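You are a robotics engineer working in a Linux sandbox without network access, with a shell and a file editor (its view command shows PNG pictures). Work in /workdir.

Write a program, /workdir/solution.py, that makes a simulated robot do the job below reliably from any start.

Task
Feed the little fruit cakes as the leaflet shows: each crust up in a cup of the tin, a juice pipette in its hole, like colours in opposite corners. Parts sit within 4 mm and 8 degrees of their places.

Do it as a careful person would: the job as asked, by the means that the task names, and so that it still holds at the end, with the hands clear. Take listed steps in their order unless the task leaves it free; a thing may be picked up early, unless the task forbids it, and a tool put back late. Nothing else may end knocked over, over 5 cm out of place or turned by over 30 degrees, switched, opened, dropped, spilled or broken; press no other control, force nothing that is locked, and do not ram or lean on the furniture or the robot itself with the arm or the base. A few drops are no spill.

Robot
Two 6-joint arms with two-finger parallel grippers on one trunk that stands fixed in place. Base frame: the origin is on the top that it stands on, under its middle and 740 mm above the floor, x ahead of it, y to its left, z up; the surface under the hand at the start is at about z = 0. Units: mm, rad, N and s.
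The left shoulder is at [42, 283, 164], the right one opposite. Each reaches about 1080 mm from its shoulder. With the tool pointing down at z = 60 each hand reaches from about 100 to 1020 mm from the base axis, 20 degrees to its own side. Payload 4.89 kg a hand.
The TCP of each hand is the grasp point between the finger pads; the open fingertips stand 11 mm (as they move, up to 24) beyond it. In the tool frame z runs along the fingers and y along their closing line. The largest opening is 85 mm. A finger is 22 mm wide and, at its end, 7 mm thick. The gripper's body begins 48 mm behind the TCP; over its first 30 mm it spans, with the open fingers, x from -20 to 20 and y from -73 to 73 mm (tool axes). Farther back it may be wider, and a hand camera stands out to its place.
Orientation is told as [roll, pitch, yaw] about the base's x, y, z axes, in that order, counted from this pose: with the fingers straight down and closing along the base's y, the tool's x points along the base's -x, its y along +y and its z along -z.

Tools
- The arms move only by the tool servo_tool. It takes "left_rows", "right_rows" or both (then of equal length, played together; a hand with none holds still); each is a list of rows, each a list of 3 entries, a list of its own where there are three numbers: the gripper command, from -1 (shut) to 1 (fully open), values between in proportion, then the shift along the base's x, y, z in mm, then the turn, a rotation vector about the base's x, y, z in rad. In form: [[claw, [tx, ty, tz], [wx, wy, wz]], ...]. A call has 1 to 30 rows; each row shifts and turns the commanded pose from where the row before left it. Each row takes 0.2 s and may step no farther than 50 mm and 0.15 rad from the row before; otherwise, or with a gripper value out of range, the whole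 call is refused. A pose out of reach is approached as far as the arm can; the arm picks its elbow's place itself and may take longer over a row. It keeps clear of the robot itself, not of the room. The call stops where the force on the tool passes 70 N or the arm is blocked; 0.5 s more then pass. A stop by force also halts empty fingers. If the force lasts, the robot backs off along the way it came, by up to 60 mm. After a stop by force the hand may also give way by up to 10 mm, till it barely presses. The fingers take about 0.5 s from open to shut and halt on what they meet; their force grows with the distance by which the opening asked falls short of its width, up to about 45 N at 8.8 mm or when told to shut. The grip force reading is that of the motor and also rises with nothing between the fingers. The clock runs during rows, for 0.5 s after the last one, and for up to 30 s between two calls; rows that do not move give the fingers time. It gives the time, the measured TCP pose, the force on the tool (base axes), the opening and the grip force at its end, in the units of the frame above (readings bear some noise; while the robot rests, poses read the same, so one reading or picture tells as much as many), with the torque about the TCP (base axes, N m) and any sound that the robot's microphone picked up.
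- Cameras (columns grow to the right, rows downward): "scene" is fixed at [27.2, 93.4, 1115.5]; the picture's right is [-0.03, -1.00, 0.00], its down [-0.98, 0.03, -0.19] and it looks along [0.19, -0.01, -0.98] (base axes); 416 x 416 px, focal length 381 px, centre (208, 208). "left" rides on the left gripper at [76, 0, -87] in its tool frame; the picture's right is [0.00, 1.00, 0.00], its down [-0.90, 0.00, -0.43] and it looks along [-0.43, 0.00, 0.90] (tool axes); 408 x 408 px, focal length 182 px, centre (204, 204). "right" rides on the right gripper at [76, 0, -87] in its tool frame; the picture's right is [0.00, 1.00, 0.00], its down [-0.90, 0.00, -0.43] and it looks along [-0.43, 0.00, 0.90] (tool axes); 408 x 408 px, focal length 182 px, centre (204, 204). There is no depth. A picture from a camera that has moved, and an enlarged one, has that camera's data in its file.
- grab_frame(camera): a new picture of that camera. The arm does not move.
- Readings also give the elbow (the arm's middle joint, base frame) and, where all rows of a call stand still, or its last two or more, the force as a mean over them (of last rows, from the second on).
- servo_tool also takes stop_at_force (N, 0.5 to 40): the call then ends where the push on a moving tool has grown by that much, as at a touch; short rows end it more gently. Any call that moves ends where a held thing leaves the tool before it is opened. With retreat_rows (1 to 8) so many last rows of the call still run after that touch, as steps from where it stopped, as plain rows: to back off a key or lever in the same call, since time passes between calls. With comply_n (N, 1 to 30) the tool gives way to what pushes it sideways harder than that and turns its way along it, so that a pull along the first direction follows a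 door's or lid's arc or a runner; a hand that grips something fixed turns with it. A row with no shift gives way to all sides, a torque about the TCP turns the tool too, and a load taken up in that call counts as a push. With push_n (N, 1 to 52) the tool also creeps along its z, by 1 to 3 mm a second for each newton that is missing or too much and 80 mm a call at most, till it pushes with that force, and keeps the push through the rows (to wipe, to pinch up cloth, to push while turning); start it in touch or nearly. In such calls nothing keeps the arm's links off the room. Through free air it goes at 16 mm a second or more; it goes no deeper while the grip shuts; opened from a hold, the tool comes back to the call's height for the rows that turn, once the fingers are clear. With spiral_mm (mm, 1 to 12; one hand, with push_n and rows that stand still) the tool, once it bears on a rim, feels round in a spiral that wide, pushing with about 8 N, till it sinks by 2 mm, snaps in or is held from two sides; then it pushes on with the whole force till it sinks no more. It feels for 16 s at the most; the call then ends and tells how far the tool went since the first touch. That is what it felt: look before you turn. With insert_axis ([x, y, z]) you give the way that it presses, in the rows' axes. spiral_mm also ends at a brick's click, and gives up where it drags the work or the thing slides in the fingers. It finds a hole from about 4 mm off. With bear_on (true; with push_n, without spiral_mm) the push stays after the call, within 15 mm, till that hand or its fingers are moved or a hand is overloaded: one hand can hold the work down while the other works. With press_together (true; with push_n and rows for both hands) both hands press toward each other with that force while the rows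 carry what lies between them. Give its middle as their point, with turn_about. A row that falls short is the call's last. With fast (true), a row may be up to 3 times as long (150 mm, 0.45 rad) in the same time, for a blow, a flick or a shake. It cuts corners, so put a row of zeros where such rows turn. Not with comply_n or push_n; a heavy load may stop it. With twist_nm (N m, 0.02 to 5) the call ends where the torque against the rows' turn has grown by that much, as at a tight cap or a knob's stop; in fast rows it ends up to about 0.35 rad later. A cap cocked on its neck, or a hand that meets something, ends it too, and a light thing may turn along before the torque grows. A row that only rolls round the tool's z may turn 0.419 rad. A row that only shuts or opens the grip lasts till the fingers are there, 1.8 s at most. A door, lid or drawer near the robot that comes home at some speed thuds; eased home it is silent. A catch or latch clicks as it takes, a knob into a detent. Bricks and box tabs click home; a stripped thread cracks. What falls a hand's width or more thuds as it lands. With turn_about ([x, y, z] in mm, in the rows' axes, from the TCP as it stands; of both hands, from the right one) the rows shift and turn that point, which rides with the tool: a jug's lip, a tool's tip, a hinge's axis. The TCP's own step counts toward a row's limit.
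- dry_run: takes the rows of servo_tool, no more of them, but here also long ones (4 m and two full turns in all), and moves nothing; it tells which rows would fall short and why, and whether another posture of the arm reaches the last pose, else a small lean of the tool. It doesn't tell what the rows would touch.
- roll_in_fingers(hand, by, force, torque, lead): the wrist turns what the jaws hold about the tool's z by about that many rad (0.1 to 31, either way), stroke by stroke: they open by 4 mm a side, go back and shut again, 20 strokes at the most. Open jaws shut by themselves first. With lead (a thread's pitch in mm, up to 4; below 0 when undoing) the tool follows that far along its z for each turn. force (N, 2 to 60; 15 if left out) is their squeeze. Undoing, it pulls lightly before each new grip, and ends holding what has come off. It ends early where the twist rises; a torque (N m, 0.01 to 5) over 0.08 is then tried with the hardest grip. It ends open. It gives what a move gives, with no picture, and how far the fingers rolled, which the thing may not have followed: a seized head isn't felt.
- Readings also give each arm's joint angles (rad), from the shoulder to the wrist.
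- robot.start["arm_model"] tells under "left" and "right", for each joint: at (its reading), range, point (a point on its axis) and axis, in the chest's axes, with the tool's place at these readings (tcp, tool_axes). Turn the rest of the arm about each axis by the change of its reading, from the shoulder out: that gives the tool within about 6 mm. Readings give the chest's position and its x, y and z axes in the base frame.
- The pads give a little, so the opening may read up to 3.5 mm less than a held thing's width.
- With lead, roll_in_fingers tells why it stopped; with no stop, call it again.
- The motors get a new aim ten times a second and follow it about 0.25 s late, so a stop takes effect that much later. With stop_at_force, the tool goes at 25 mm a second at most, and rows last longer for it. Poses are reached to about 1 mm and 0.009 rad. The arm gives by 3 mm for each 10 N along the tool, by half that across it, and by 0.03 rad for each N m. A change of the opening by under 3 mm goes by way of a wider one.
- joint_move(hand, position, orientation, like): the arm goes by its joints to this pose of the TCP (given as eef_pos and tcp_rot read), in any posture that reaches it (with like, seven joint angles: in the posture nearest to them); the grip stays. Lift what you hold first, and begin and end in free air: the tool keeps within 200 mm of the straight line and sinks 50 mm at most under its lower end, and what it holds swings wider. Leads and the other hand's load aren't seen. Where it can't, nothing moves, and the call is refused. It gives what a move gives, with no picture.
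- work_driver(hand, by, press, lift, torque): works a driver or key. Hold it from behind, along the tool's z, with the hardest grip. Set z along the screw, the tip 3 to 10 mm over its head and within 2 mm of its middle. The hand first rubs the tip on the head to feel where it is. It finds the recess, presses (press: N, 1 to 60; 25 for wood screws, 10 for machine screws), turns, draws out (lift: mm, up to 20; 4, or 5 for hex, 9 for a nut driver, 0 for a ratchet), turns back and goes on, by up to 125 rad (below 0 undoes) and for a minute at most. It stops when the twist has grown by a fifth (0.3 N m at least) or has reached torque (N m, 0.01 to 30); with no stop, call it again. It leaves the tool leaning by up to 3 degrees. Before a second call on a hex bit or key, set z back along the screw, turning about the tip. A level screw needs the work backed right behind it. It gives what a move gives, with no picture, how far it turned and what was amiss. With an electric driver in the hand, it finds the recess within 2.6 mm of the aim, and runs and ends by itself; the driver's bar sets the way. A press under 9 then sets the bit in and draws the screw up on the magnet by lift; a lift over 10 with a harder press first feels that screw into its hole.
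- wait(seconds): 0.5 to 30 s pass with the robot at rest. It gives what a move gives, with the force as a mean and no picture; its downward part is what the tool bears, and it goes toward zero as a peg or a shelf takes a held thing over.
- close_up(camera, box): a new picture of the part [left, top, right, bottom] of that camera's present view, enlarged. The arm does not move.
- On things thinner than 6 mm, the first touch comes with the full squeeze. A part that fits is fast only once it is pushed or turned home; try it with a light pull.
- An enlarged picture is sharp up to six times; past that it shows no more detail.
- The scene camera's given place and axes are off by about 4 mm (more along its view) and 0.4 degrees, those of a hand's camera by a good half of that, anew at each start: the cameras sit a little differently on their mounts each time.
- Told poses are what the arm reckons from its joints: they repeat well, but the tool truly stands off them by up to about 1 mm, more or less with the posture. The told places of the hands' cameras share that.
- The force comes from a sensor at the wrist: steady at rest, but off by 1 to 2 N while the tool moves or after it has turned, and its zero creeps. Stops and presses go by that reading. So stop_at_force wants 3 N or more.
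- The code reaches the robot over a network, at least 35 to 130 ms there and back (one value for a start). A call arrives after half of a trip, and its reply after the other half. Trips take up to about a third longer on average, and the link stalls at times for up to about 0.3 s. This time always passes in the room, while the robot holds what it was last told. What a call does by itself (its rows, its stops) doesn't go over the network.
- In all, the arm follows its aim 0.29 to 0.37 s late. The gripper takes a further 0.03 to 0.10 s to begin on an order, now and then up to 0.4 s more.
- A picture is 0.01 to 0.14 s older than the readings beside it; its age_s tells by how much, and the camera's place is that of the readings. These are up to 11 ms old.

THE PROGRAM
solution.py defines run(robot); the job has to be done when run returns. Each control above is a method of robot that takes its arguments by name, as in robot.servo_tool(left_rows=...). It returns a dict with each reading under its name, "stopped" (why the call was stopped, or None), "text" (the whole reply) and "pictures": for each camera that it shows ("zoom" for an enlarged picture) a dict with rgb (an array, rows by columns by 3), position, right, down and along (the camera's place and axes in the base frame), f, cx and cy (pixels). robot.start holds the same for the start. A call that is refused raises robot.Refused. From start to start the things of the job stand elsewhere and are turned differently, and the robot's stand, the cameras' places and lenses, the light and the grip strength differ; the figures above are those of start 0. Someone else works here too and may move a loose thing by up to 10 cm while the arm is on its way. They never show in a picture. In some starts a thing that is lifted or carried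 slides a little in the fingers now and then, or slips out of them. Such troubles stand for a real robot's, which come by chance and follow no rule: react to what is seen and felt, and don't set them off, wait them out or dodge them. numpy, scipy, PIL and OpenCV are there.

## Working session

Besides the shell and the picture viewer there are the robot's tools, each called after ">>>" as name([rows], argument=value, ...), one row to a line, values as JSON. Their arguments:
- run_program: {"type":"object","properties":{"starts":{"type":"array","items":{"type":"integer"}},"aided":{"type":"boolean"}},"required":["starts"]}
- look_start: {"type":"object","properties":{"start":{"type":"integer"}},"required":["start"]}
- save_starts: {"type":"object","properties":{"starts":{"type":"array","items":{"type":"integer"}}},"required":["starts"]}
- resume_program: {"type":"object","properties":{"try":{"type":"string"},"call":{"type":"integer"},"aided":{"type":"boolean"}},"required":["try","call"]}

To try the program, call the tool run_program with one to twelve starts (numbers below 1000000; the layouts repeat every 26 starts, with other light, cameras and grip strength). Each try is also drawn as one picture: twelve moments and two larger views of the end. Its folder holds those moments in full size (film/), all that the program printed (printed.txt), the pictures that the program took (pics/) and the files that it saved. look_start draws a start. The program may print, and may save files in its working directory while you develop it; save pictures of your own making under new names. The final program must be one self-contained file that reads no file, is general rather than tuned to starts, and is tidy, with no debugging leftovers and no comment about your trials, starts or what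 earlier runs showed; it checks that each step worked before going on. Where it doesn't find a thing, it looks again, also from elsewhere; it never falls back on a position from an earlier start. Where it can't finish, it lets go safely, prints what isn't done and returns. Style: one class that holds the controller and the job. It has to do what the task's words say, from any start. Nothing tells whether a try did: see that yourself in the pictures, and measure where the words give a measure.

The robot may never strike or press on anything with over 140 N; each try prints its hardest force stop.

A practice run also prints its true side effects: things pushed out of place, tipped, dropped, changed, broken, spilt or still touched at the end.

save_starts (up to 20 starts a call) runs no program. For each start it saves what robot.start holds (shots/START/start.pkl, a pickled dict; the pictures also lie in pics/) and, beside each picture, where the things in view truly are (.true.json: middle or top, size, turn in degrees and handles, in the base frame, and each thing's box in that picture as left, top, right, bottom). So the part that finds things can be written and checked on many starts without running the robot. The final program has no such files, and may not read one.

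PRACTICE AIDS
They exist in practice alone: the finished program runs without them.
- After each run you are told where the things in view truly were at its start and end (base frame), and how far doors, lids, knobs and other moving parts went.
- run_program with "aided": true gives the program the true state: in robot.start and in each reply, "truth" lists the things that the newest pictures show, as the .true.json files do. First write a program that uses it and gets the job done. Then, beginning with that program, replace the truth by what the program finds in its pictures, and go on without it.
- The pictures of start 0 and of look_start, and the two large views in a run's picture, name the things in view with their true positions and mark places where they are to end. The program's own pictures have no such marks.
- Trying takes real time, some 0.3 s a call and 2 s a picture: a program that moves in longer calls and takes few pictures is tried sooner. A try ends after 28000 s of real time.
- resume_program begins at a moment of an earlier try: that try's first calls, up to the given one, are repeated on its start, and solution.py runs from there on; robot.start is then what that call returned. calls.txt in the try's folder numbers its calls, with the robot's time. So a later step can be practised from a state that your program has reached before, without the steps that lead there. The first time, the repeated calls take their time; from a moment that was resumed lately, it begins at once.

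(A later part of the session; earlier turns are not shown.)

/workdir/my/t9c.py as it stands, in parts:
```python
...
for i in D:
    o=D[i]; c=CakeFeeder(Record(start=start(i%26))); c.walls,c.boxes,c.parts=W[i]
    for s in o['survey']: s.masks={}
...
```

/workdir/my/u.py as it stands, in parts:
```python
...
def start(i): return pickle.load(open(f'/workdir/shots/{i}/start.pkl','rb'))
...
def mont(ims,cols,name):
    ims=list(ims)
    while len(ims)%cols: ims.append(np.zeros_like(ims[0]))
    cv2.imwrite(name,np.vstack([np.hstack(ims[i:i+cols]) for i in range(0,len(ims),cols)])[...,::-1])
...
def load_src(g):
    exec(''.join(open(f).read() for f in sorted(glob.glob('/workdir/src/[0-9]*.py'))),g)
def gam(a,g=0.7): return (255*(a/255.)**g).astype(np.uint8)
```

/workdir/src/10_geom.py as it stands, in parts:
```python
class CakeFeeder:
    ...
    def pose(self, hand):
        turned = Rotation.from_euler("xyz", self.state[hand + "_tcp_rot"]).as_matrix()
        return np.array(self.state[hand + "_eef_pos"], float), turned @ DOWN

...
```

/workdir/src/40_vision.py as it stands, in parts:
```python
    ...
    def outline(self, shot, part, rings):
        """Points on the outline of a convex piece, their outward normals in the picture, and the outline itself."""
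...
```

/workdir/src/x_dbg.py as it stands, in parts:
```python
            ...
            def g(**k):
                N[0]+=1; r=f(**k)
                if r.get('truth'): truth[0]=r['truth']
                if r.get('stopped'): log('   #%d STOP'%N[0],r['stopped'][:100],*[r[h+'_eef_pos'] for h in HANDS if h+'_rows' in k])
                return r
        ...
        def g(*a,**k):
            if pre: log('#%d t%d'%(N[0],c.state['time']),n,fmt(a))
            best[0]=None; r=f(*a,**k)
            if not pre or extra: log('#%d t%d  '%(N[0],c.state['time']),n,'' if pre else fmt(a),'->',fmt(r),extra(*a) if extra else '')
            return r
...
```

```bash
cd /workdir; head -90 runs/010_start39/log.txt | cut -c1-260
```

```text
#2 t5 survey []
#37 t50   fit_mount [left [] [ 320. -180.  180.]] -> True [-2.12 -1.09  0.36 -0.31  0.59  4.61]
#37 t50   fit_box [box(152.6 92.2 3.2) [] white] -> 0.69 
#37 t50   fit_box [box(239.5 337.1 -32.7) [] light] -> 0.68 
#37 t50   fit_box [box(311.5 -86.5 12.4) [] light] -> 0.83 
#37 t50   survey  -> None dict_values([np.float64(746.0), np.float64(666.0)]) leafletbox(557.9 66.0 -12.0) tinbox(152.6 92.2 3.2) boardbox(239.5 337.1 -32.7) rackbox(311.5 -86.5 12.4) c[386  24  25] c[347 156  25] c[290 390  43] c[287 261  43] a[ 245 -105   36
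#41 t63   recognise [cake [] [386.  24.  25.]] -> cake(385.6 23.7 24.2|0.00 0.01 1.00 q0.81) 
#45 t71   recognise [cake [] [347. 156.  25.]] -> cake(346.2 155.0 24.7|-0.00 -0.00 1.00 q0.94) 
#49 t79   recognise [cake [] [287. 261.  43.]] -> cake(286.5 260.6 42.4|0.01 -0.00 1.00 q0.91) 
#53 t85   recognise [cake [] [290. 390.  43.]] -> cake(289.8 386.7 42.5|0.01 0.01 1.00 q0.87) 
#53 t85 pick [<l lean0 grip0 cake(289.8 386.7 42.5|0.01 0.01 1.00 q0.87) op75 c53>]
#55 t88   confirm [left cake(289.8 386.7 42.5|0.01 0.01 1.00 q0.87)] -> True q0.87
#60 t98   look_at_load [left] -> None cake(-0.6 0.4 25.3|0.01 0.01 -1.00) q0.93 true [-0.68 -0.14 24.2 ] tilt 0/0
#60 t98 place [<l lean0 grip0 cake(196.9 52.6 27.0|0.00 0.00 1.00) op75 c229>]
#62 t102   look_at_load [left] -> None cake(-0.2 -0.1 25.3|0.00 0.02 -1.00) q0.87 true [-0.64  0.15 24.6 ] tilt 1/0
#63 t102   fit_box [box(153.4 92.0 3.0) [] white] -> 0.80 
#65 t105   look_at_load [left] -> None cake(0.2 0.0 25.7|-0.00 0.01 -1.00) q0.91 true [ 0.03  0.69 25.21] tilt 1/0
   #67 STOP stopped in row 20 (left hand): the force on the tool changed by as much as was asked; the commanded  [197.9, 52.1, 51.8]
#71 t117   confirm [left cake(198.3 51.7 27.0|0.00 -0.00 1.00 q0.89)] -> True q0.89
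#71 t117 pick [<l lean0 grip0 cake(346.2 155.0 24.7|-0.00 -0.00 1.00 q0.94) op75 c46>]
#73 t120   confirm [left cake(346.5 154.8 24.7|0.00 -0.00 1.00 q0.92)] -> True q0.92
#78 t130   look_at_load [left] -> None cake(-0.6 0.5 26.1|0.02 -0.00 -1.00) q0.74 true [-1.13  0.85 25.1 ] tilt 0/0
#78 t130 place [<l lean0 grip1 cake(193.1 136.2 27.0|0.00 0.00 1.00) op75 c109>]
#80 t133   look_at_load [left] -> None cake(-0.4 0.2 25.9|0.01 -0.01 -1.00) q0.87 true [-0.23  0.56 24.9 ] tilt 1/0
#81 t133   fit_box [box(152.8 92.4 3.3) [] white] -> 0.88 
#83 t136   look_at_load [left] -> None cake(-0.5 0.4 26.0|0.01 -0.01 -1.00) q0.85 true [-1.12  0.24 25.28] tilt 1/0
   #84 STOP stopped in row 19 (left hand): the force on the tool changed by as much as was asked; the commanded  [192.5, 136.0, 52.8]
#88 t146   confirm [left cake(192.3 135.9 27.0|0.00 -0.00 1.00 q0.91)] -> True q0.91
#88 t146 pick [<l lean0 grip0 cake(286.5 260.6 42.4|0.01 -0.00 1.00 q0.91) op75 c62>]
#90 t149   confirm [left cake(286.8 260.7 42.4|0.01 -0.00 1.00 q0.97)] -> True q0.97
#95 t160   look_at_load [left] -> None cake(-0.4 0.4 25.5|0.02 -0.00 -1.00) q0.85 true [-0.52  0.19 24.51] tilt 1/1
#95 t160 place [<l lean1 grip1 cake(113.2 48.1 27.0|0.00 0.00 1.00) op75 c177>]
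#97 t164   look_at_load [left] -> None cake(0.3 -0.2 25.5|0.01 0.01 -1.00) q0.79 true [ 0.53  0.7  24.91] tilt 1/0
#98 t164   fit_box [box(153.2 91.5 3.1) [] white] -> 1.00 
#101 t168   look_at_load [left] -> None cake(0.3 -0.5 25.6|0.01 0.00 -1.00) q0.89 true [ 0.43  0.23 25.41] tilt 0/0
   #103 STOP stopped in row 19 (left hand): the force on the tool changed by as much as was asked; the commanded  [114.3, 48.3, 52.4]
#107 t181   confirm [left cake(114.3 47.4 27.0|-0.00 -0.00 1.00 q0.93)] -> True q0.93
#107 t181 pick [<l lean0 grip0 cake(385.6 23.7 24.2|0.00 0.01 1.00 q0.81) op75 c69>]
#109 t184   confirm [left cake(385.4 24.2 24.2|0.00 0.01 1.00 q0.93)] -> True q0.93
#114 t195   look_at_load [left] -> None cake(-0.3 -0.1 25.5|0.02 -0.00 -1.00) q0.84 true [-0.07  0.58 24.5 ] tilt 1/0
#114 t195 place [<l lean1 grip1 cake(109.0 131.2 27.0|0.00 0.00 1.00) op75 c165>]
#116 t198   look_at_load [left] -> None cake(-0.3 -0.2 25.6|0.03 -0.00 -1.00) q0.77 true [ 0.07  0.08 25.11] tilt 1/0
#117 t198   fit_box [box(152.3 92.3 3.3) [] white] -> 0.93 
#120 t202   look_at_load [left] -> None cake(-0.3 -0.4 25.6|0.03 -0.00 -1.00) q0.68 true [-1.    0.33 24.38] tilt 1/0
   #123 STOP stopped in row 19 (left hand): the force on the tool changed by as much as was asked; the commanded  [108.1, 132.0, 52.0]
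#127 t216   confirm [left cake(108.2 131.1 27.0|-0.00 -0.00 1.00 q0.92)] -> True q0.92
#131 t222   recognise [apple [] [ 245. -105.   36.]] -> apple(247.5 -100.5 37.3|-0.01 -0.04 1.00 q0.76) 
#131 t222 pick [<l lean2 grip0 apple(247.5 -100.5 37.3|-0.01 -0.04 1.00 q0.76) op35 c61>]
#133 t226   confirm [left apple(248.0 -100.9 37.3|-0.02 -0.04 1.00 q0.89)] -> True q0.89
#138 t236   look_at_load [left] -> None apple(-5.8 -0.6 38.2|-0.03 -0.03 -1.00) q0.73 true [-0.27  0.34 29.34] tilt 3/3
#138 t236 place [<l lean2 grip-2 apple(108.2 131.1 55.0|0.00 0.00 1.00) op35 c109>]
#140 t239   look_at_load [left] -> None apple(-7.6 0.4 40.3|-0.06 -0.01 -1.00) q0.48 true [-1.35  0.45 28.85] tilt 2/2
#141 t239   confirm [left cake(108.5 131.0 27.0|0.00 -0.00 1.00 q0.90)] -> True q0.90
#143 t242   look_at_load [left] -> None apple(-8.1 -0.5 40.5|-0.07 -0.06 -1.00) q0.46 true [-0.98  0.89 28.91] tilt 4/2
   #145 STOP stopped in row 11 (left hand): the force on the tool changed by as much as was asked; the commanded  [105.3, 119.9, 113.6]
#145 !! Looking again: the apple did not go all the way in.
#146 t249 survey []
#170 t275   fit_box [box(152.5 92.2 3.2) [] white] -> 0.72 
#170 t275   fit_box [box(240.0 337.1 -32.5) [] light] -> 0.80 
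#170 t275   fit_box [box(311.5 -86.2 12.3) [] light] -> 0.90 
#170 t275   survey  -> None dict_values([np.float64(750.0), np.float64(666.0)]) tinbox(152.5 92.2 3.2) boardbox(240.0 337.1 -32.5) rackbox(311.5 -86.2 12.3) leafletbox(553.7 56.8 -13.0) c[108 131  27]! c[114  47  27]! c[192 136  27]! c[198  52  27]! a[374 -69 
#171 t275   look_at_load [left] -> None apple(-8.8 -0.8 51.2|-0.03 -0.05 -1.00) q0.47 true [-0.5   0.66 35.4 ] tilt 0/3
#171 t275 place [<l lean3 grip-2 apple(108.5 131.0 55.0|0.00 0.00 1.00) op35 c145>]
#173 t286   look_at_load [left] -> None apple(-8.5 0.8 50.8|-0.07 0.02 -1.00) q0.51 true [-0.81  0.47 37.05] tilt 3/4
#174 t286   confirm [left cake(108.5 131.0 27.0|0.00 -0.00 1.00 q0.88)] -> True q0.88
#176 t289   look_at_load [left] -> None apple(-9.3 1.6 54.1|-0.03 0.03 -1.00) q0.39 true [-0.49  1.2  36.96] tilt 4/2
   #178 STOP stopped in row 14 (left hand): the force on the tool changed by as much as was asked; the commanded  [115.0, 120.8, 121.4]
#178 !! Looking again: the apple did not go all the way in.
#179 t296 survey []
#203 t323   fit_box [box(152.5 92.3 3.2) [] white] -> 0.70 
#203 t323   fit_box [box(239.8 337.2 -32.7) [] light] -> 0.75 
#203 t323   fit_box [box(311.8 -86.2 12.2) [] light] -> 0.87 
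#203 t323   survey  -> None dict_values([np.float64(750.0), np.float64(666.0)]) tinbox(152.5 92.3 3.2) boardbox(239.8 337.2 -32.7) rackbox(311.8 -86.2 12.2) leafletbox(553.9 58.0 -12.0) c[109 131  27]! c[114  47  27]! c[192 136  27]! c[198  52  27]! a[374 -69 
#204 t323   look_at_load [left] -> None apple(-10.9 -0.6 56.8|-0.05 -0.05 -1.00) q0.48 true [-0.6   0.37 37.2 ] tilt 0/3
#204 t323 place [<l lean3 grip-3 apple(108.6 131.0 55.0|0.00 0.00 1.00) op35 c147>]
#206 t334   look_at_load [left] -> None apple(-11.6 1.1 55.9|-0.07 0.03 -1.00) q0.43 true [-1.   0.7 37.3] tilt 4/4
#207 t334   confirm [left cake(108.5 131.2 27.0|0.00 -0.00 1.00 q0.87)] -> True q0.87
#210 t338   look_at_load [left] -> None apple(-13.3 1.7 60.7|-0.07 0.04 -1.00) q0.39 true [-0.63  0.17 37.88] tilt 5/0
   #213 STOP stopped in row 17 (left hand): the force on the tool changed by as much as was asked; the commanded  [116.9, 115.5, 120.6]
#213 !! Looking again: the apple did not go all the way in.
#214 t348 survey []
#238 t374   fit_box [box(152.7 92.3 3.2) [] white] -> 0.68 
#238 t374   fit_box [box(240.2 337.0 -32.6) [] light] -> 0.78 
#238 t374   fit_box [box(311.7 -86.4 12.1) [] light] -> 0.89 
#238 t374   survey  -> None dict_values([np.float64(754.0), np.float64(666.0)]) tinbox(152.7 92.3 3.2) boardbox(240.2 337.0 -32.6) rackbox(311.7 -86.4 12.1) leafletbox(553.7 56.8 -13.0) c[108 131  27]! c[114  47  27]! c[192 136  27]! c[198  52  27]! a[374 -69 
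#239 t374   look_at_load [left] -> None apple(-13.2 -0.6 62.9|-0.06 -0.04 -1.00) q0.47 true [-0.32  0.48 40.  ] tilt 0/4
#239 t374 place [<l lean4 grip-4 apple(108.5 131.2 55.0|0.00 0.00 1.00) op35 c148>]
#241 t385   look_at_load [left] -> None apple(-13.2 -0.6 64.0|-0.03 -0.04 -1.00) q0.44 true [-0.56  0.19 39.14] tilt 4/1
#242 t385   confirm [left cake(108.8 131.3 27.0|0.00 -0.00 1.00 q0.90)] -> True q0.90
#244 t388   look_at_load [left] -> None apple(-13.9 1.5 63.0|-0.09 0.03 -1.00) q0.41 true [-0.72  0.37 39.47] tilt 3/5
```

```bash
cd /workdir/my; cat >> u.py <<'E'

def load_run(name,g):
    S=[]
    for d in pickle.load(open(glob.glob(f'/workdir/runs/{name}*/shots.pkl')[0],'rb')):
        s=g['Record'](**d); s.png=s.rgb; s.rgb=None; S.append(s)
    return S
def dec(s):
    if s.rgb is None: s.rgb=cv2.imdecode(s.png,1)
    return s
def world(s,g):
    c=g['CakeFeeder'](g['Record'](start=start(0)))
    c.walls,c.boxes,c.parts,c.held,c.mount,c.white,c.width,st=pickle.loads(s.world); c.state.update(st); dec(s); return c
def draw(c,s,parts,g,size=400,txt=''):
    k=size/s.rgb.shape[0]; im=cv2.resize(gam(s.rgb),(size,size),interpolation=cv2.INTER_AREA)
    for f,col in zip(parts,[(0,255,0),(0,255,255),(255,0,255)]*9):
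        for _,r in g['SHAPE'][f.kind]: cv2.polylines(im,[(((c.outline(s,f,r)[2]+.5)*k-.5)*16).astype(np.int32)],True,col,1,cv2.LINE_AA,4)
    cv2.putText(im,'%d %s'%(s.n,txt),(4,16),0,0.5,(255,255,0),1)
    return im
E
cat > v1.py <<'E'
from u import *
load_src(globals()); G=globals()
S={s.n:s for s in load_run('010_start39',G)}; ims=[]
for n,t in ((138,[-0.27,0.34,29.34]),(140,[-1.35,0.45,28.85]),(143,[-0.98,0.89,28.91]),(171,[-0.5,0.66,35.4])):
    s=S[n]; c=world(s,G); p,R=c.pose('left'); print(s.rgb.shape,c.state['left_opening'],c.state['left_grip_force'])
    ims.append(draw(c,s,[Record(kind='apple',centre=p+R@t,axis=-R[:,2])],G,560))
mont(ims,2,'/tmp/a.png')
E
python3 v1.py; grep -n "look_at_load.*apple" ../runs/010_start35/log.txt | head -30 | cut -c1-150; tail -1 ../runs/010_start35/log.txt; ls ../runs/010_start35/pics | wc -l
```

```text
(408, 408, 3) 14.4 29.4
(408, 408, 3) 14.4 29.5
(408, 408, 3) 14.4 29.4
(408, 408, 3) 14.4 30.0
50:#137 t231   look_at_load [left] -> None apple(2.2 -0.0 28.2|0.05 0.01 -1.00) q0.68 true [ 0.52 -0.22 29.8 ] tilt 2/4
52:#139 t234   look_at_load [left] -> None apple(-8.8 -0.4 43.2|-0.05 0.01 -1.00) q0.59 true [-0.35 -0.95 29.82] tilt 3/6
54:#142 t236   look_at_load [left] -> None apple(-12.8 0.2 48.7|-0.09 0.01 -1.00) q0.65 true [ 0.23  0.21 29.73] tilt 4/2
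62:#170 t266   look_at_load [left] -> None apple(-12.6 -0.5 50.3|-0.06 -0.04 -1.00) q0.49 true [ 0.26  0.22 29.8 ] tilt 1/4
64:#172 t277   look_at_load [left] -> None apple(-12.9 1.7 50.5|-0.07 0.05 -1.00) q0.41 true [-0.    0.04 29.47] tilt 4/5
66:#176 t281   look_at_load [left] -> None apple(-12.9 1.4 50.8|-0.07 0.06 -1.00) q0.38 true [-0.55  0.55 29.49] tilt 6/0
74:#205 t313   look_at_load [left] -> None apple(-11.5 -0.5 52.0|-0.05 -0.05 -1.00) q0.44 true [ 0.1   0.44 32.5 ] tilt 1/4
76:#207 t324   look_at_load [left] -> None apple(-11.3 0.4 51.5|-0.22 -0.01 -0.97) q0.43 true [ 0.14 -0.05 32.28] tilt 5/10
78:#210 t326   look_at_load [left] -> None apple(-12.4 -0.6 50.7|-0.10 -0.00 -1.00) q0.42 true [-0.7  -0.07 32.45] tilt 13/7
86:#239 t357   look_at_load [left] -> None apple(-11.6 -0.7 52.1|-0.04 -0.05 -1.00) q0.46 true [-0.14  0.4  32.5 ] tilt 1/3
88:#241 t368   look_at_load [left] -> None apple(-11.5 0.3 51.5|-0.20 -0.00 -0.98) q0.34 true [ 0.13 -0.34 32.48] tilt 4/9
90:#245 t372   look_at_load [left] -> None apple(-12.8 -0.4 51.7|-0.09 -0.00 -1.00) q0.49 true [-0.26 -0.21 32.07] tilt 13/6
98:#274 t403   look_at_load [left] -> None apple(-12.3 -0.4 62.5|-0.04 -0.04 -1.00) q0.49 true [ 0.1   0.34 39.2 ] tilt 1/3
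100:#276 t414   look_at_load [left] -> None apple(-11.9 0.4 60.0|-0.16 -0.01 -0.99) q0.39 true [-0.81 -0.45 39.71] tilt 4/7
102:#280 t418   look_at_load [left] -> None apple(-9.8 -0.2 55.3|-0.07 0.00 -1.00) q0.58 true [-0.11 -0.36 39.47] tilt 10/5
110:#308 t447   look_at_load [left] -> None apple(-10.7 -0.4 66.6|-0.02 -0.04 -1.00) q0.51 true [-0.42  0.2  44.9 ] tilt 0/2
112:#310 t457   look_at_load [left] -> None apple(-10.6 -0.0 64.9|-0.13 -0.01 -0.99) q0.40 true [ 0.17 -0.31 45.16] tilt 3/6
114:#314 t461   look_at_load [left] -> None apple(-7.8 -0.1 58.7|-0.06 -0.00 -1.00) q0.61 true [-0.34  0.05 45.33] tilt 8/4
122:#343 t492   look_at_load [left] -> None apple(-6.7 0.6 59.3|-0.04 0.02 -1.00) q0.54 true [-0.34 -0.1  48.2 ] tilt 0/2
124:#345 t502   look_at_load [left] -> None apple(-16.4 2.5 59.8|0.65 -0.08 -0.75) q0.56 true [-0.87  0.38 47.9 ] tilt 3/43
126:#349 t507   look_at_load [left] -> None apple(-15.7 2.0 58.3|0.65 -0.07 -0.76) q0.60 true [-0.61  0.54 47.96] tilt 41/0
141:#403 t595   look_at_load [left] -> None apple(2.3 -0.1 28.5|0.06 0.00 -1.00) q0.67 true [ 0.37  0.33 29.13] tilt 2/3
143:#405 t598   look_at_load [left] -> None apple(2.3 -0.1 28.5|0.06 0.00 -1.00) q0.33 true [-0.7   0.04 30.61] tilt 2/0
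145:#408 t600   look_at_load [left] -> None apple(1.3 -2.6 28.7|0.05 -0.09 -1.00) q0.41 true [-0.99 -0.63 30.9 ] tilt 3/5
153:#436 t630   look_at_load [left] -> None apple(1.4 -1.4 29.6|0.04 -0.07 -1.00) q0.46 true [ 0.1  0.6 30.9] tilt 1/4
155:#438 t640   look_at_load [left] -> None apple(-4.8 0.2 31.5|0.44 0.01 -0.90) q0.42 true [-0.48 -0.42 30.5 ] tilt 4/24
157:#442 t644   look_at_load [left] -> None apple(-8.4 -0.1 46.1|-0.00 -0.00 -1.00) q0.57 true [-0.34 -0.55 30.69] tilt 25/26
165:#471 t676   look_at_load [left] -> None apple(-8.6 -0.7 46.3|-0.03 -0.05 -1.00) q0.46 true [-0.56  0.16 32.1 ] tilt 1/3
167:#473 t686   look_at_load [left] -> None apple(-9.1 0.0 47.7|-0.17 -0.00 -0.99) q0.44 true [-0.48  0.3  32.25] tilt 4/8
169:#477 t689   look_at_load [left] -> None apple(-27.0 0.6 36.8|0.71 -0.03 -0.70) q0.56 true [ 0.08  0.25 31.47] tilt 11/55
cpu 277.800057012
1308
```

View /tmp/a.png

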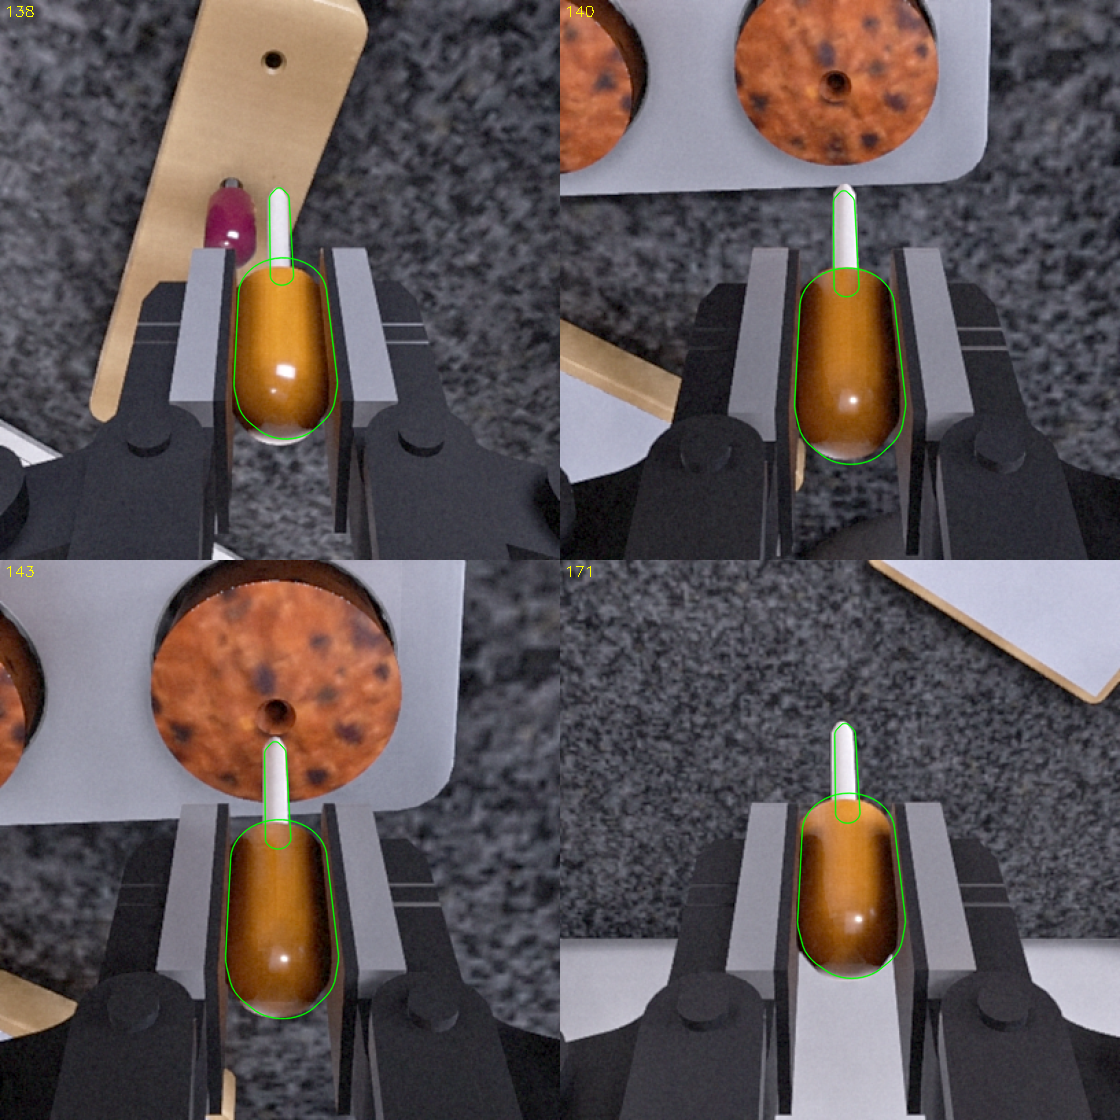

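```bash
cd /workdir; grep -v "fit_box\|survey \[" runs/010_start35/log.txt | sed 's/dict_values.*rackbox([^)]*)//' | cut -c1-200 | sed -n '3,36p;88,105p'; echo; grep -v "fit_box\|survey \[" runs/010_start35/log.txt | sed 's/dict_values.*rackbox([^)]*)//' | cut -c1-200 | sed -n '122,175p'
```

```text
#41 t62   recognise [cake [] [173.  87.  25.]] -> cake(176.5 85.8 24.7|0.00 0.01 1.00 q0.84) 
#45 t67   recognise [cake [] [368. 252.  25.]] -> cake(366.3 249.9 32.9|0.44 -0.07 0.89 q0.91) 
#49 t75   recognise [cake [] [212. 303.  43.]] -> cake(214.8 302.1 42.2|0.01 -0.00 1.00 q0.91) 
#53 t83   recognise [cake [] [203. 438.  25.]] -> cake(206.5 435.1 24.8|0.00 -0.00 1.00 q0.90) 
#53 t83 pick [<l lean30 grip-30 cake(206.5 435.1 24.8|0.00 -0.00 1.00 q0.90) op75 c385>]
#55 t86   confirm [left cake(206.5 435.1 24.9|0.00 -0.00 1.00 q0.92)] -> True q0.92
#60 t96   look_at_load [left] -> None cake(12.6 0.6 26.3|-0.49 -0.00 -0.87) q0.87 true [12.08  0.26 25.73] tilt 0/1
#60 t96 place [<l lean29 grip-29 cake(382.3 23.5 27.0|0.00 0.00 1.00) op75 c401>]
#63 t105   look_at_load [left] -> None cake(11.9 0.0 27.0|-0.48 0.01 -0.88) q0.85 true [11.61 -0.19 26.88] tilt 1/1
#67 t109   look_at_load [left] -> None cake(12.1 -0.1 27.1|-0.49 0.00 -0.87) q0.87 true [12.24 -0.16 26.6 ] tilt 1/0
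   #70 STOP stopped in row 19 (left hand): the force on the tool changed by as much as was asked; the commanded  [382.3, 26.4, 56.4]
#74 t122   confirm [left cake(382.7 24.6 27.0|-0.00 0.00 1.00 q0.91)] -> True q0.91
#74 t122 pick [<l lean0 grip0 cake(176.5 85.8 24.7|0.00 0.01 1.00 q0.84) op75 c66>]
#76 t125   confirm [left cake(176.3 85.8 24.7|0.00 0.01 1.00 q0.94)] -> True q0.94
#81 t135   look_at_load [left] -> None cake(0.5 0.0 24.9|0.00 -0.00 -1.00) q0.85 true [ 0.58 -0.1  23.99] tilt 0/1
#81 t135 place [<l lean0 grip0 cake(399.2 106.6 27.0|0.00 0.00 1.00) op75 c132>]
#83 t137   look_at_load [left] -> None cake(0.5 0.1 24.9|0.00 0.00 -1.00) q0.78 true [ 0.8  -0.13 24.6 ] tilt 1/0
#86 t140   look_at_load [left] -> None cake(0.5 0.2 25.4|0.00 0.00 -1.00) q0.69 true [ 0.8  -0.13 24.1 ] tilt 1/0
   #87 STOP stopped in row 19 (left hand): the force on the tool changed by as much as was asked; the commanded  [399.1, 105.3, 52.1]
#91 t150   confirm [left cake(398.9 105.7 27.0|0.00 0.00 1.00 q0.85)] -> True q0.85
#91 t150 pick [<l lean26 grip0 cake(366.3 249.9 32.9|0.44 -0.07 0.89 q0.91) op75 c219>]
#93 t153   confirm [left cake(366.1 249.8 33.0|0.44 -0.07 0.89 q0.91)] -> True q0.91
#98 t162   look_at_load [left] -> None cake(-0.3 -0.0 25.5|0.01 -0.01 -1.00) q0.82 true [-0.52 -0.37 24.98] tilt 27/26
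#98 t162 place [<l lean0 grip0 cake(300.1 40.4 27.0|0.00 0.00 1.00) op75 c143>]
#100 t166   look_at_load [left] -> None cake(-0.2 -0.0 25.4|0.02 -0.00 -1.00) q0.78 true [-0.34 -0.68 24.91] tilt 1/0
#104 t170   look_at_load [left] -> None cake(-0.7 -0.2 25.6|0.01 0.00 -1.00) q0.84 true [-0.54 -1.02 24.49] tilt 2/0
   #105 STOP stopped in row 19 (left hand): the force on the tool changed by as much as was asked; the commanded  [300.5, 39.0, 52.5]
#109 t180   confirm [left cake(300.2 39.3 27.0|0.00 0.00 1.00 q0.90)] -> True q0.90
#109 t180 pick [<l lean0 grip0 cake(214.8 302.1 42.2|0.01 -0.00 1.00 q0.91) op75 c271>]
#111 t186   confirm [left cake(214.5 301.7 42.2|0.01 -0.01 1.00 q0.80)] -> True q0.80
#116 t195   look_at_load [left] -> None cake(-6.3 0.7 26.1|-0.05 -0.03 -1.00) q0.87 true [-6.42  0.79 25.18] tilt 3/2
#116 t195 place [<l lean3 grip-3 cake(316.5 122.4 27.0|0.00 0.00 1.00) op75 c209>]
#118 t200   look_at_load [left] -> None cake(-6.3 0.2 26.4|-0.07 -0.02 -1.00) q0.67 true [-6.03  0.06 25.93] tilt 1/1
#121 t202   look_at_load [left] -> None cake(-6.4 0.0 26.2|-0.07 -0.02 -1.00) q0.74 true [-5.89  0.59 25.38] tilt 0/0
#317 !! Looking again: the apple did not go all the way in.
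#342 t492   survey  -> None  leafletbox(559.3 75.5 3.0) c[399 106  27]! c[317 122  27]! c[383  25  27]! c[300  39  27]! a[ 347 -135   55] g[ 266 -102   55] g[ 308 -120   55]
#343 t492   look_at_load [left] -> None apple(-6.7 0.6 59.3|-0.04 0.02 -1.00) q0.54 true [-0.34 -0.1  48.2 ] tilt 0/2
#343 t492 place [<l lean2 grip-2 apple(316.8 122.0 55.0|0.00 0.00 1.00) op35 c95>]
#345 t502   look_at_load [left] -> None apple(-16.4 2.5 59.8|0.65 -0.08 -0.75) q0.56 true [-0.87  0.38 47.9 ] tilt 3/43
#346 t502   confirm [left cake(317.6 121.9 27.0|-0.00 -0.00 1.00 q0.89)] -> True q0.89
#349 t507   look_at_load [left] -> None apple(-15.7 2.0 58.3|0.65 -0.07 -0.76) q0.60 true [-0.61  0.54 47.96] tilt 41/0
#356 t521   confirm [left apple(317.5 121.9 55.0|0.00 0.00 1.00)] -> False q0.07
#360 t527   recognise [apple [] [317.46 121.87  72.02]] -> apple(312.1 144.5 89.2|-0.04 0.90 -0.42 q0.13) 
#362 t531   recognise [apple [] [317.46 121.87  72.02]] -> apple(293.5 138.1 57.2|0.19 -0.74 0.64 q0.14) 
#364 t534   recognise [apple [] [317.46 121.87  72.02]] -> apple(320.8 123.8 71.3|0.55 -0.64 0.53 q0.16) 
#364 !! Looking again: no apple shows where one was expected.
#388 t559   survey  -> None  leafletbox(559.3 75.5 3.0) c[399 106  27]! c[383  25  27]! c[318 122  27]! c[300  39  27]! a[ 350 -132   55] a[344 177   8] g[ 266 -102   55] g[ 308 -120   55]
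#392 t573   recognise [apple [] [344. 177.   8.]] -> apple(354.3 174.5 7.5|-1.00 0.05 0.00 q0.59) 
#396 t581   recognise [apple [] [ 350. -132.   55.]] -> apple(348.5 -135.9 37.2|0.01 0.04 1.00 q0.83) 
#396 t581 pick [<l lean2 grip0 apple(348.5 -135.9 37.2|0.01 0.04 1.00 q0.83) op35 c92>]
#398 t586   confirm [left apple(349.0 -136.0 37.2|0.01 0.04 1.00 q0.80)] -> True q0.80
#403 t595   look_at_load [left] -> None apple(2.3 -0.1 28.5|0.06 0.00 -1.00) q0.67 true [ 0.37  0.33 29.13] tilt 2/3

#471 t676 place [<l lean3 grip-2 apple(317.3 122.4 55.0|0.00 0.00 1.00) op35 c103>]
#473 t686   look_at_load [left] -> None apple(-9.1 0.0 47.7|-0.17 -0.00 -0.99) q0.44 true [-0.48  0.3  32.25] tilt 4/8
#474 t686   confirm [left cake(317.4 122.2 27.0|-0.01 -0.00 1.00 q0.92)] -> True q0.92
#477 t689   look_at_load [left] -> None apple(-27.0 0.6 36.8|0.71 -0.03 -0.70) q0.56 true [ 0.08  0.25 31.47] tilt 11/55
#484 t704   confirm [left apple(317.2 122.2 55.0|0.00 0.00 1.00)] -> False q0.05
#488 t710   recognise [apple [] [317.25 122.21  72.02]] -> apple(337.9 130.7 79.0|0.46 0.40 -0.79 q0.21) 
#490 t713   recognise [apple [] [317.25 122.21  72.02]] -> apple(344.6 153.6 37.2|-0.27 -0.43 0.86 q0.21) 
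#492 t718   recognise [apple [] [317.25 122.21  72.02]] -> apple(286.3 137.0 83.4|0.35 0.42 -0.84 q0.12) 
#492 !! Looking again: no apple shows where one was expected.
#516 t741   survey  -> None  leafletbox(559.3 75.5 3.0) c[399 106  27]! c[317 122  27]! c[383  25  27]! c[300  39  27]! a[233  24   8] a[337 175   8]! g[ 269 -102   55] g[ 308 -120   55]
#520 t754   recognise [apple [] [233.  24.   8.]] -> apple(227.4 5.6 7.8|0.36 0.93 0.00 q0.76) 
#520 t754 make_room [apple(227.4 5.6 7.8|0.36 0.93 0.00 q0.76)]
#520 t754 pick [<l lean0 grip0 cake(300.2 39.3 27.0|0.00 0.00 1.00 q0.90) op75 c115>]
#522 t760   confirm [left cake(300.4 38.5 27.0|-0.00 0.00 1.00 q0.89)] -> True q0.89
#527 t770   look_at_load [left] -> None cake(-0.3 -0.2 25.6|0.04 0.01 -1.00) q0.77 true [-0.69  0.07 24.9 ] tilt 0/2
#527 t770 place [<l lean2 grip2 cake(291.0 302.4 43.0|0.00 0.00 1.00) op75 c119>]
#529 t774   look_at_load [left] -> None cake(-0.7 -0.1 26.0|0.02 0.00 -1.00) q0.86 true [-0.85 -0.66 25.18] tilt 2/1
#531 t776   look_at_load [left] -> None cake(-1.1 -0.4 25.8|0.02 0.00 -1.00) q0.87 true [-1.14  0.09 24.88] tilt 1/0
   #533 STOP stopped in row 9 (left hand): the force on the tool changed by as much as was asked; the commanded p [290.6, 302.0, 68.4]
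#540 t792   recognise [cake [] [290.97 302.37  43.  ]] -> cake(291.0 302.4 41.9|0.00 -0.01 1.00 q0.93) 
#540 t792 pick [<l lean0 grip0 cake(291.0 302.4 41.9|0.00 -0.01 1.00 q0.93) op75 c46>]
#542 t795   confirm [left cake(290.9 302.5 41.9|0.00 -0.01 1.00 q0.77)] -> True q0.77
#547 t805   look_at_load [left] -> None cake(-0.0 0.7 24.3|0.01 -0.00 -1.00) q0.90 true [ 0.27  0.14 23.9 ] tilt 0/0
#547 t805 place [<l lean0 grip1 cake(299.7 39.9 27.0|0.00 0.00 1.00) op75 c196>]
#549 t808   look_at_load [left] -> None cake(0.7 0.2 24.6|0.02 -0.01 -1.00) q0.82 true [ 0.02  0.83 24.1 ] tilt 1/0
#552 t810   look_at_load [left] -> None cake(0.4 0.4 24.9|0.01 -0.01 -1.00) q0.84 true [-0.12  0.06 24.3 ] tilt 1/0
   #554 STOP stopped in row 19 (left hand): the force on the tool changed by as much as was asked; the commanded  [300.1, 40.7, 51.4]
#558 t822   confirm [left cake(300.4 40.1 27.0|0.00 -0.00 1.00 q0.89)] -> True q0.89
#558 t822 make_room [apple(227.4 5.6 7.8|0.36 0.93 0.00 q0.76)]
#558 t822 pick [<l lean0 grip0 cake(300.4 40.1 27.0|0.00 -0.00 1.00 q0.89) op75 c78>]
#559 t822   confirm [left cake(300.4 40.1 27.0|0.00 -0.00 1.00 q0.90)] -> True q0.90
#564 t834   look_at_load [left] -> None cake(-0.8 0.2 26.1|0.01 -0.00 -1.00) q0.85 true [-0.83  0.57 25.5 ] tilt 0/1
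#564 t834 place [<l lean0 grip1 cake(291.0 302.4 43.0|0.00 0.00 1.00) op75 c113>]
#566 t838   look_at_load [left] -> None cake(-1.0 0.8 26.5|0.01 0.00 -1.00) q0.87 true [-1.04  0.2  25.59] tilt 1/0
#568 t840   look_at_load [left] -> None cake(-1.3 0.7 26.9|0.01 0.00 -1.00) q0.90 true [-1.48  0.55 25.39] tilt 1/0
   #570 STOP stopped in row 9 (left hand): the force on the tool changed by as much as was asked; the commanded p [292.7, 302.6, 68.8]
#577 t854   recognise [cake [] [290.97 302.37  43.  ]] -> cake(291.6 302.4 42.6|0.00 -0.01 1.00 q0.89) 
#577 t854 pick [<l lean0 grip0 cake(291.6 302.4 42.6|0.00 -0.01 1.00 q0.89) op75 c51>]
#579 t857   confirm [left cake(291.7 302.5 42.5|0.00 -0.01 1.00 q0.73)] -> True q0.73
#584 t866   look_at_load [left] -> None cake(0.0 0.6 24.8|0.00 -0.00 -1.00) q0.88 true [-0.59  0.32 23.6 ] tilt 1/0
#584 t866 place [<l lean0 grip0 cake(299.9 40.2 27.0|0.00 0.00 1.00) op75 c187>]
#586 t869   look_at_load [left] -> None cake(0.3 0.3 25.1|0.01 -0.00 -1.00) q0.79 true [ 0.17  0.51 23.7 ] tilt 1/0
#589 t872   look_at_load [left] -> None cake(0.3 0.5 25.0|0.00 -0.01 -1.00) q0.71 true [-0.38 -0.12 24.2 ] tilt 1/0
   #591 STOP stopped in row 19 (left hand): the force on the tool changed by as much as was asked; the commanded  [300.7, 40.1, 51.4]
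#595 t883   confirm [left cake(300.6 40.0 27.0|0.00 -0.00 1.00 q0.94)] -> True q0.94
#595 t883 make_room [apple(227.4 5.6 7.8|0.36 0.93 0.00 q0.76)]
#595 t883 pick [<l lean0 grip0 cake(300.6 40.0 27.0|0.00 -0.00 1.00 q0.94) op75 c77>]
#596 t883   confirm [left cake(300.6 40.0 27.0|0.00 -0.00 1.00 q0.94)] -> True q0.94
#601 t896   look_at_load [left] -> None cake(-0.7 0.5 25.9|0.02 -0.00 -1.00) q0.79 true [-0.54  0.31 24.6 ] tilt 0/1
#601 t896 place [<l lean1 grip1 cake(291.0 302.4 43.0|0.00 0.00 1.00) op75 c115>]
#603 t900   look_at_load [left] -> None cake(-1.3 0.8 25.7|0.01 0.01 -1.00) q0.80 true [-1.94  0.29 24.67] tilt 1/0
#606 t904   look_at_load [left] -> None cake(-1.3 0.9 26.0|0.02 0.01 -1.00) q0.78 true [-1.67  0.6  24.68] tilt 1/0
   #607 STOP stopped in row 9 (left hand): the force on the tool changed by as much as was asked; the commanded p [292.6, 303.3, 68.3]
#614 t916   recognise [cake [] [290.97 302.37  43.  ]] -> cake(291.9 303.1 42.1|0.01 -0.00 1.00 q0.88) 
```

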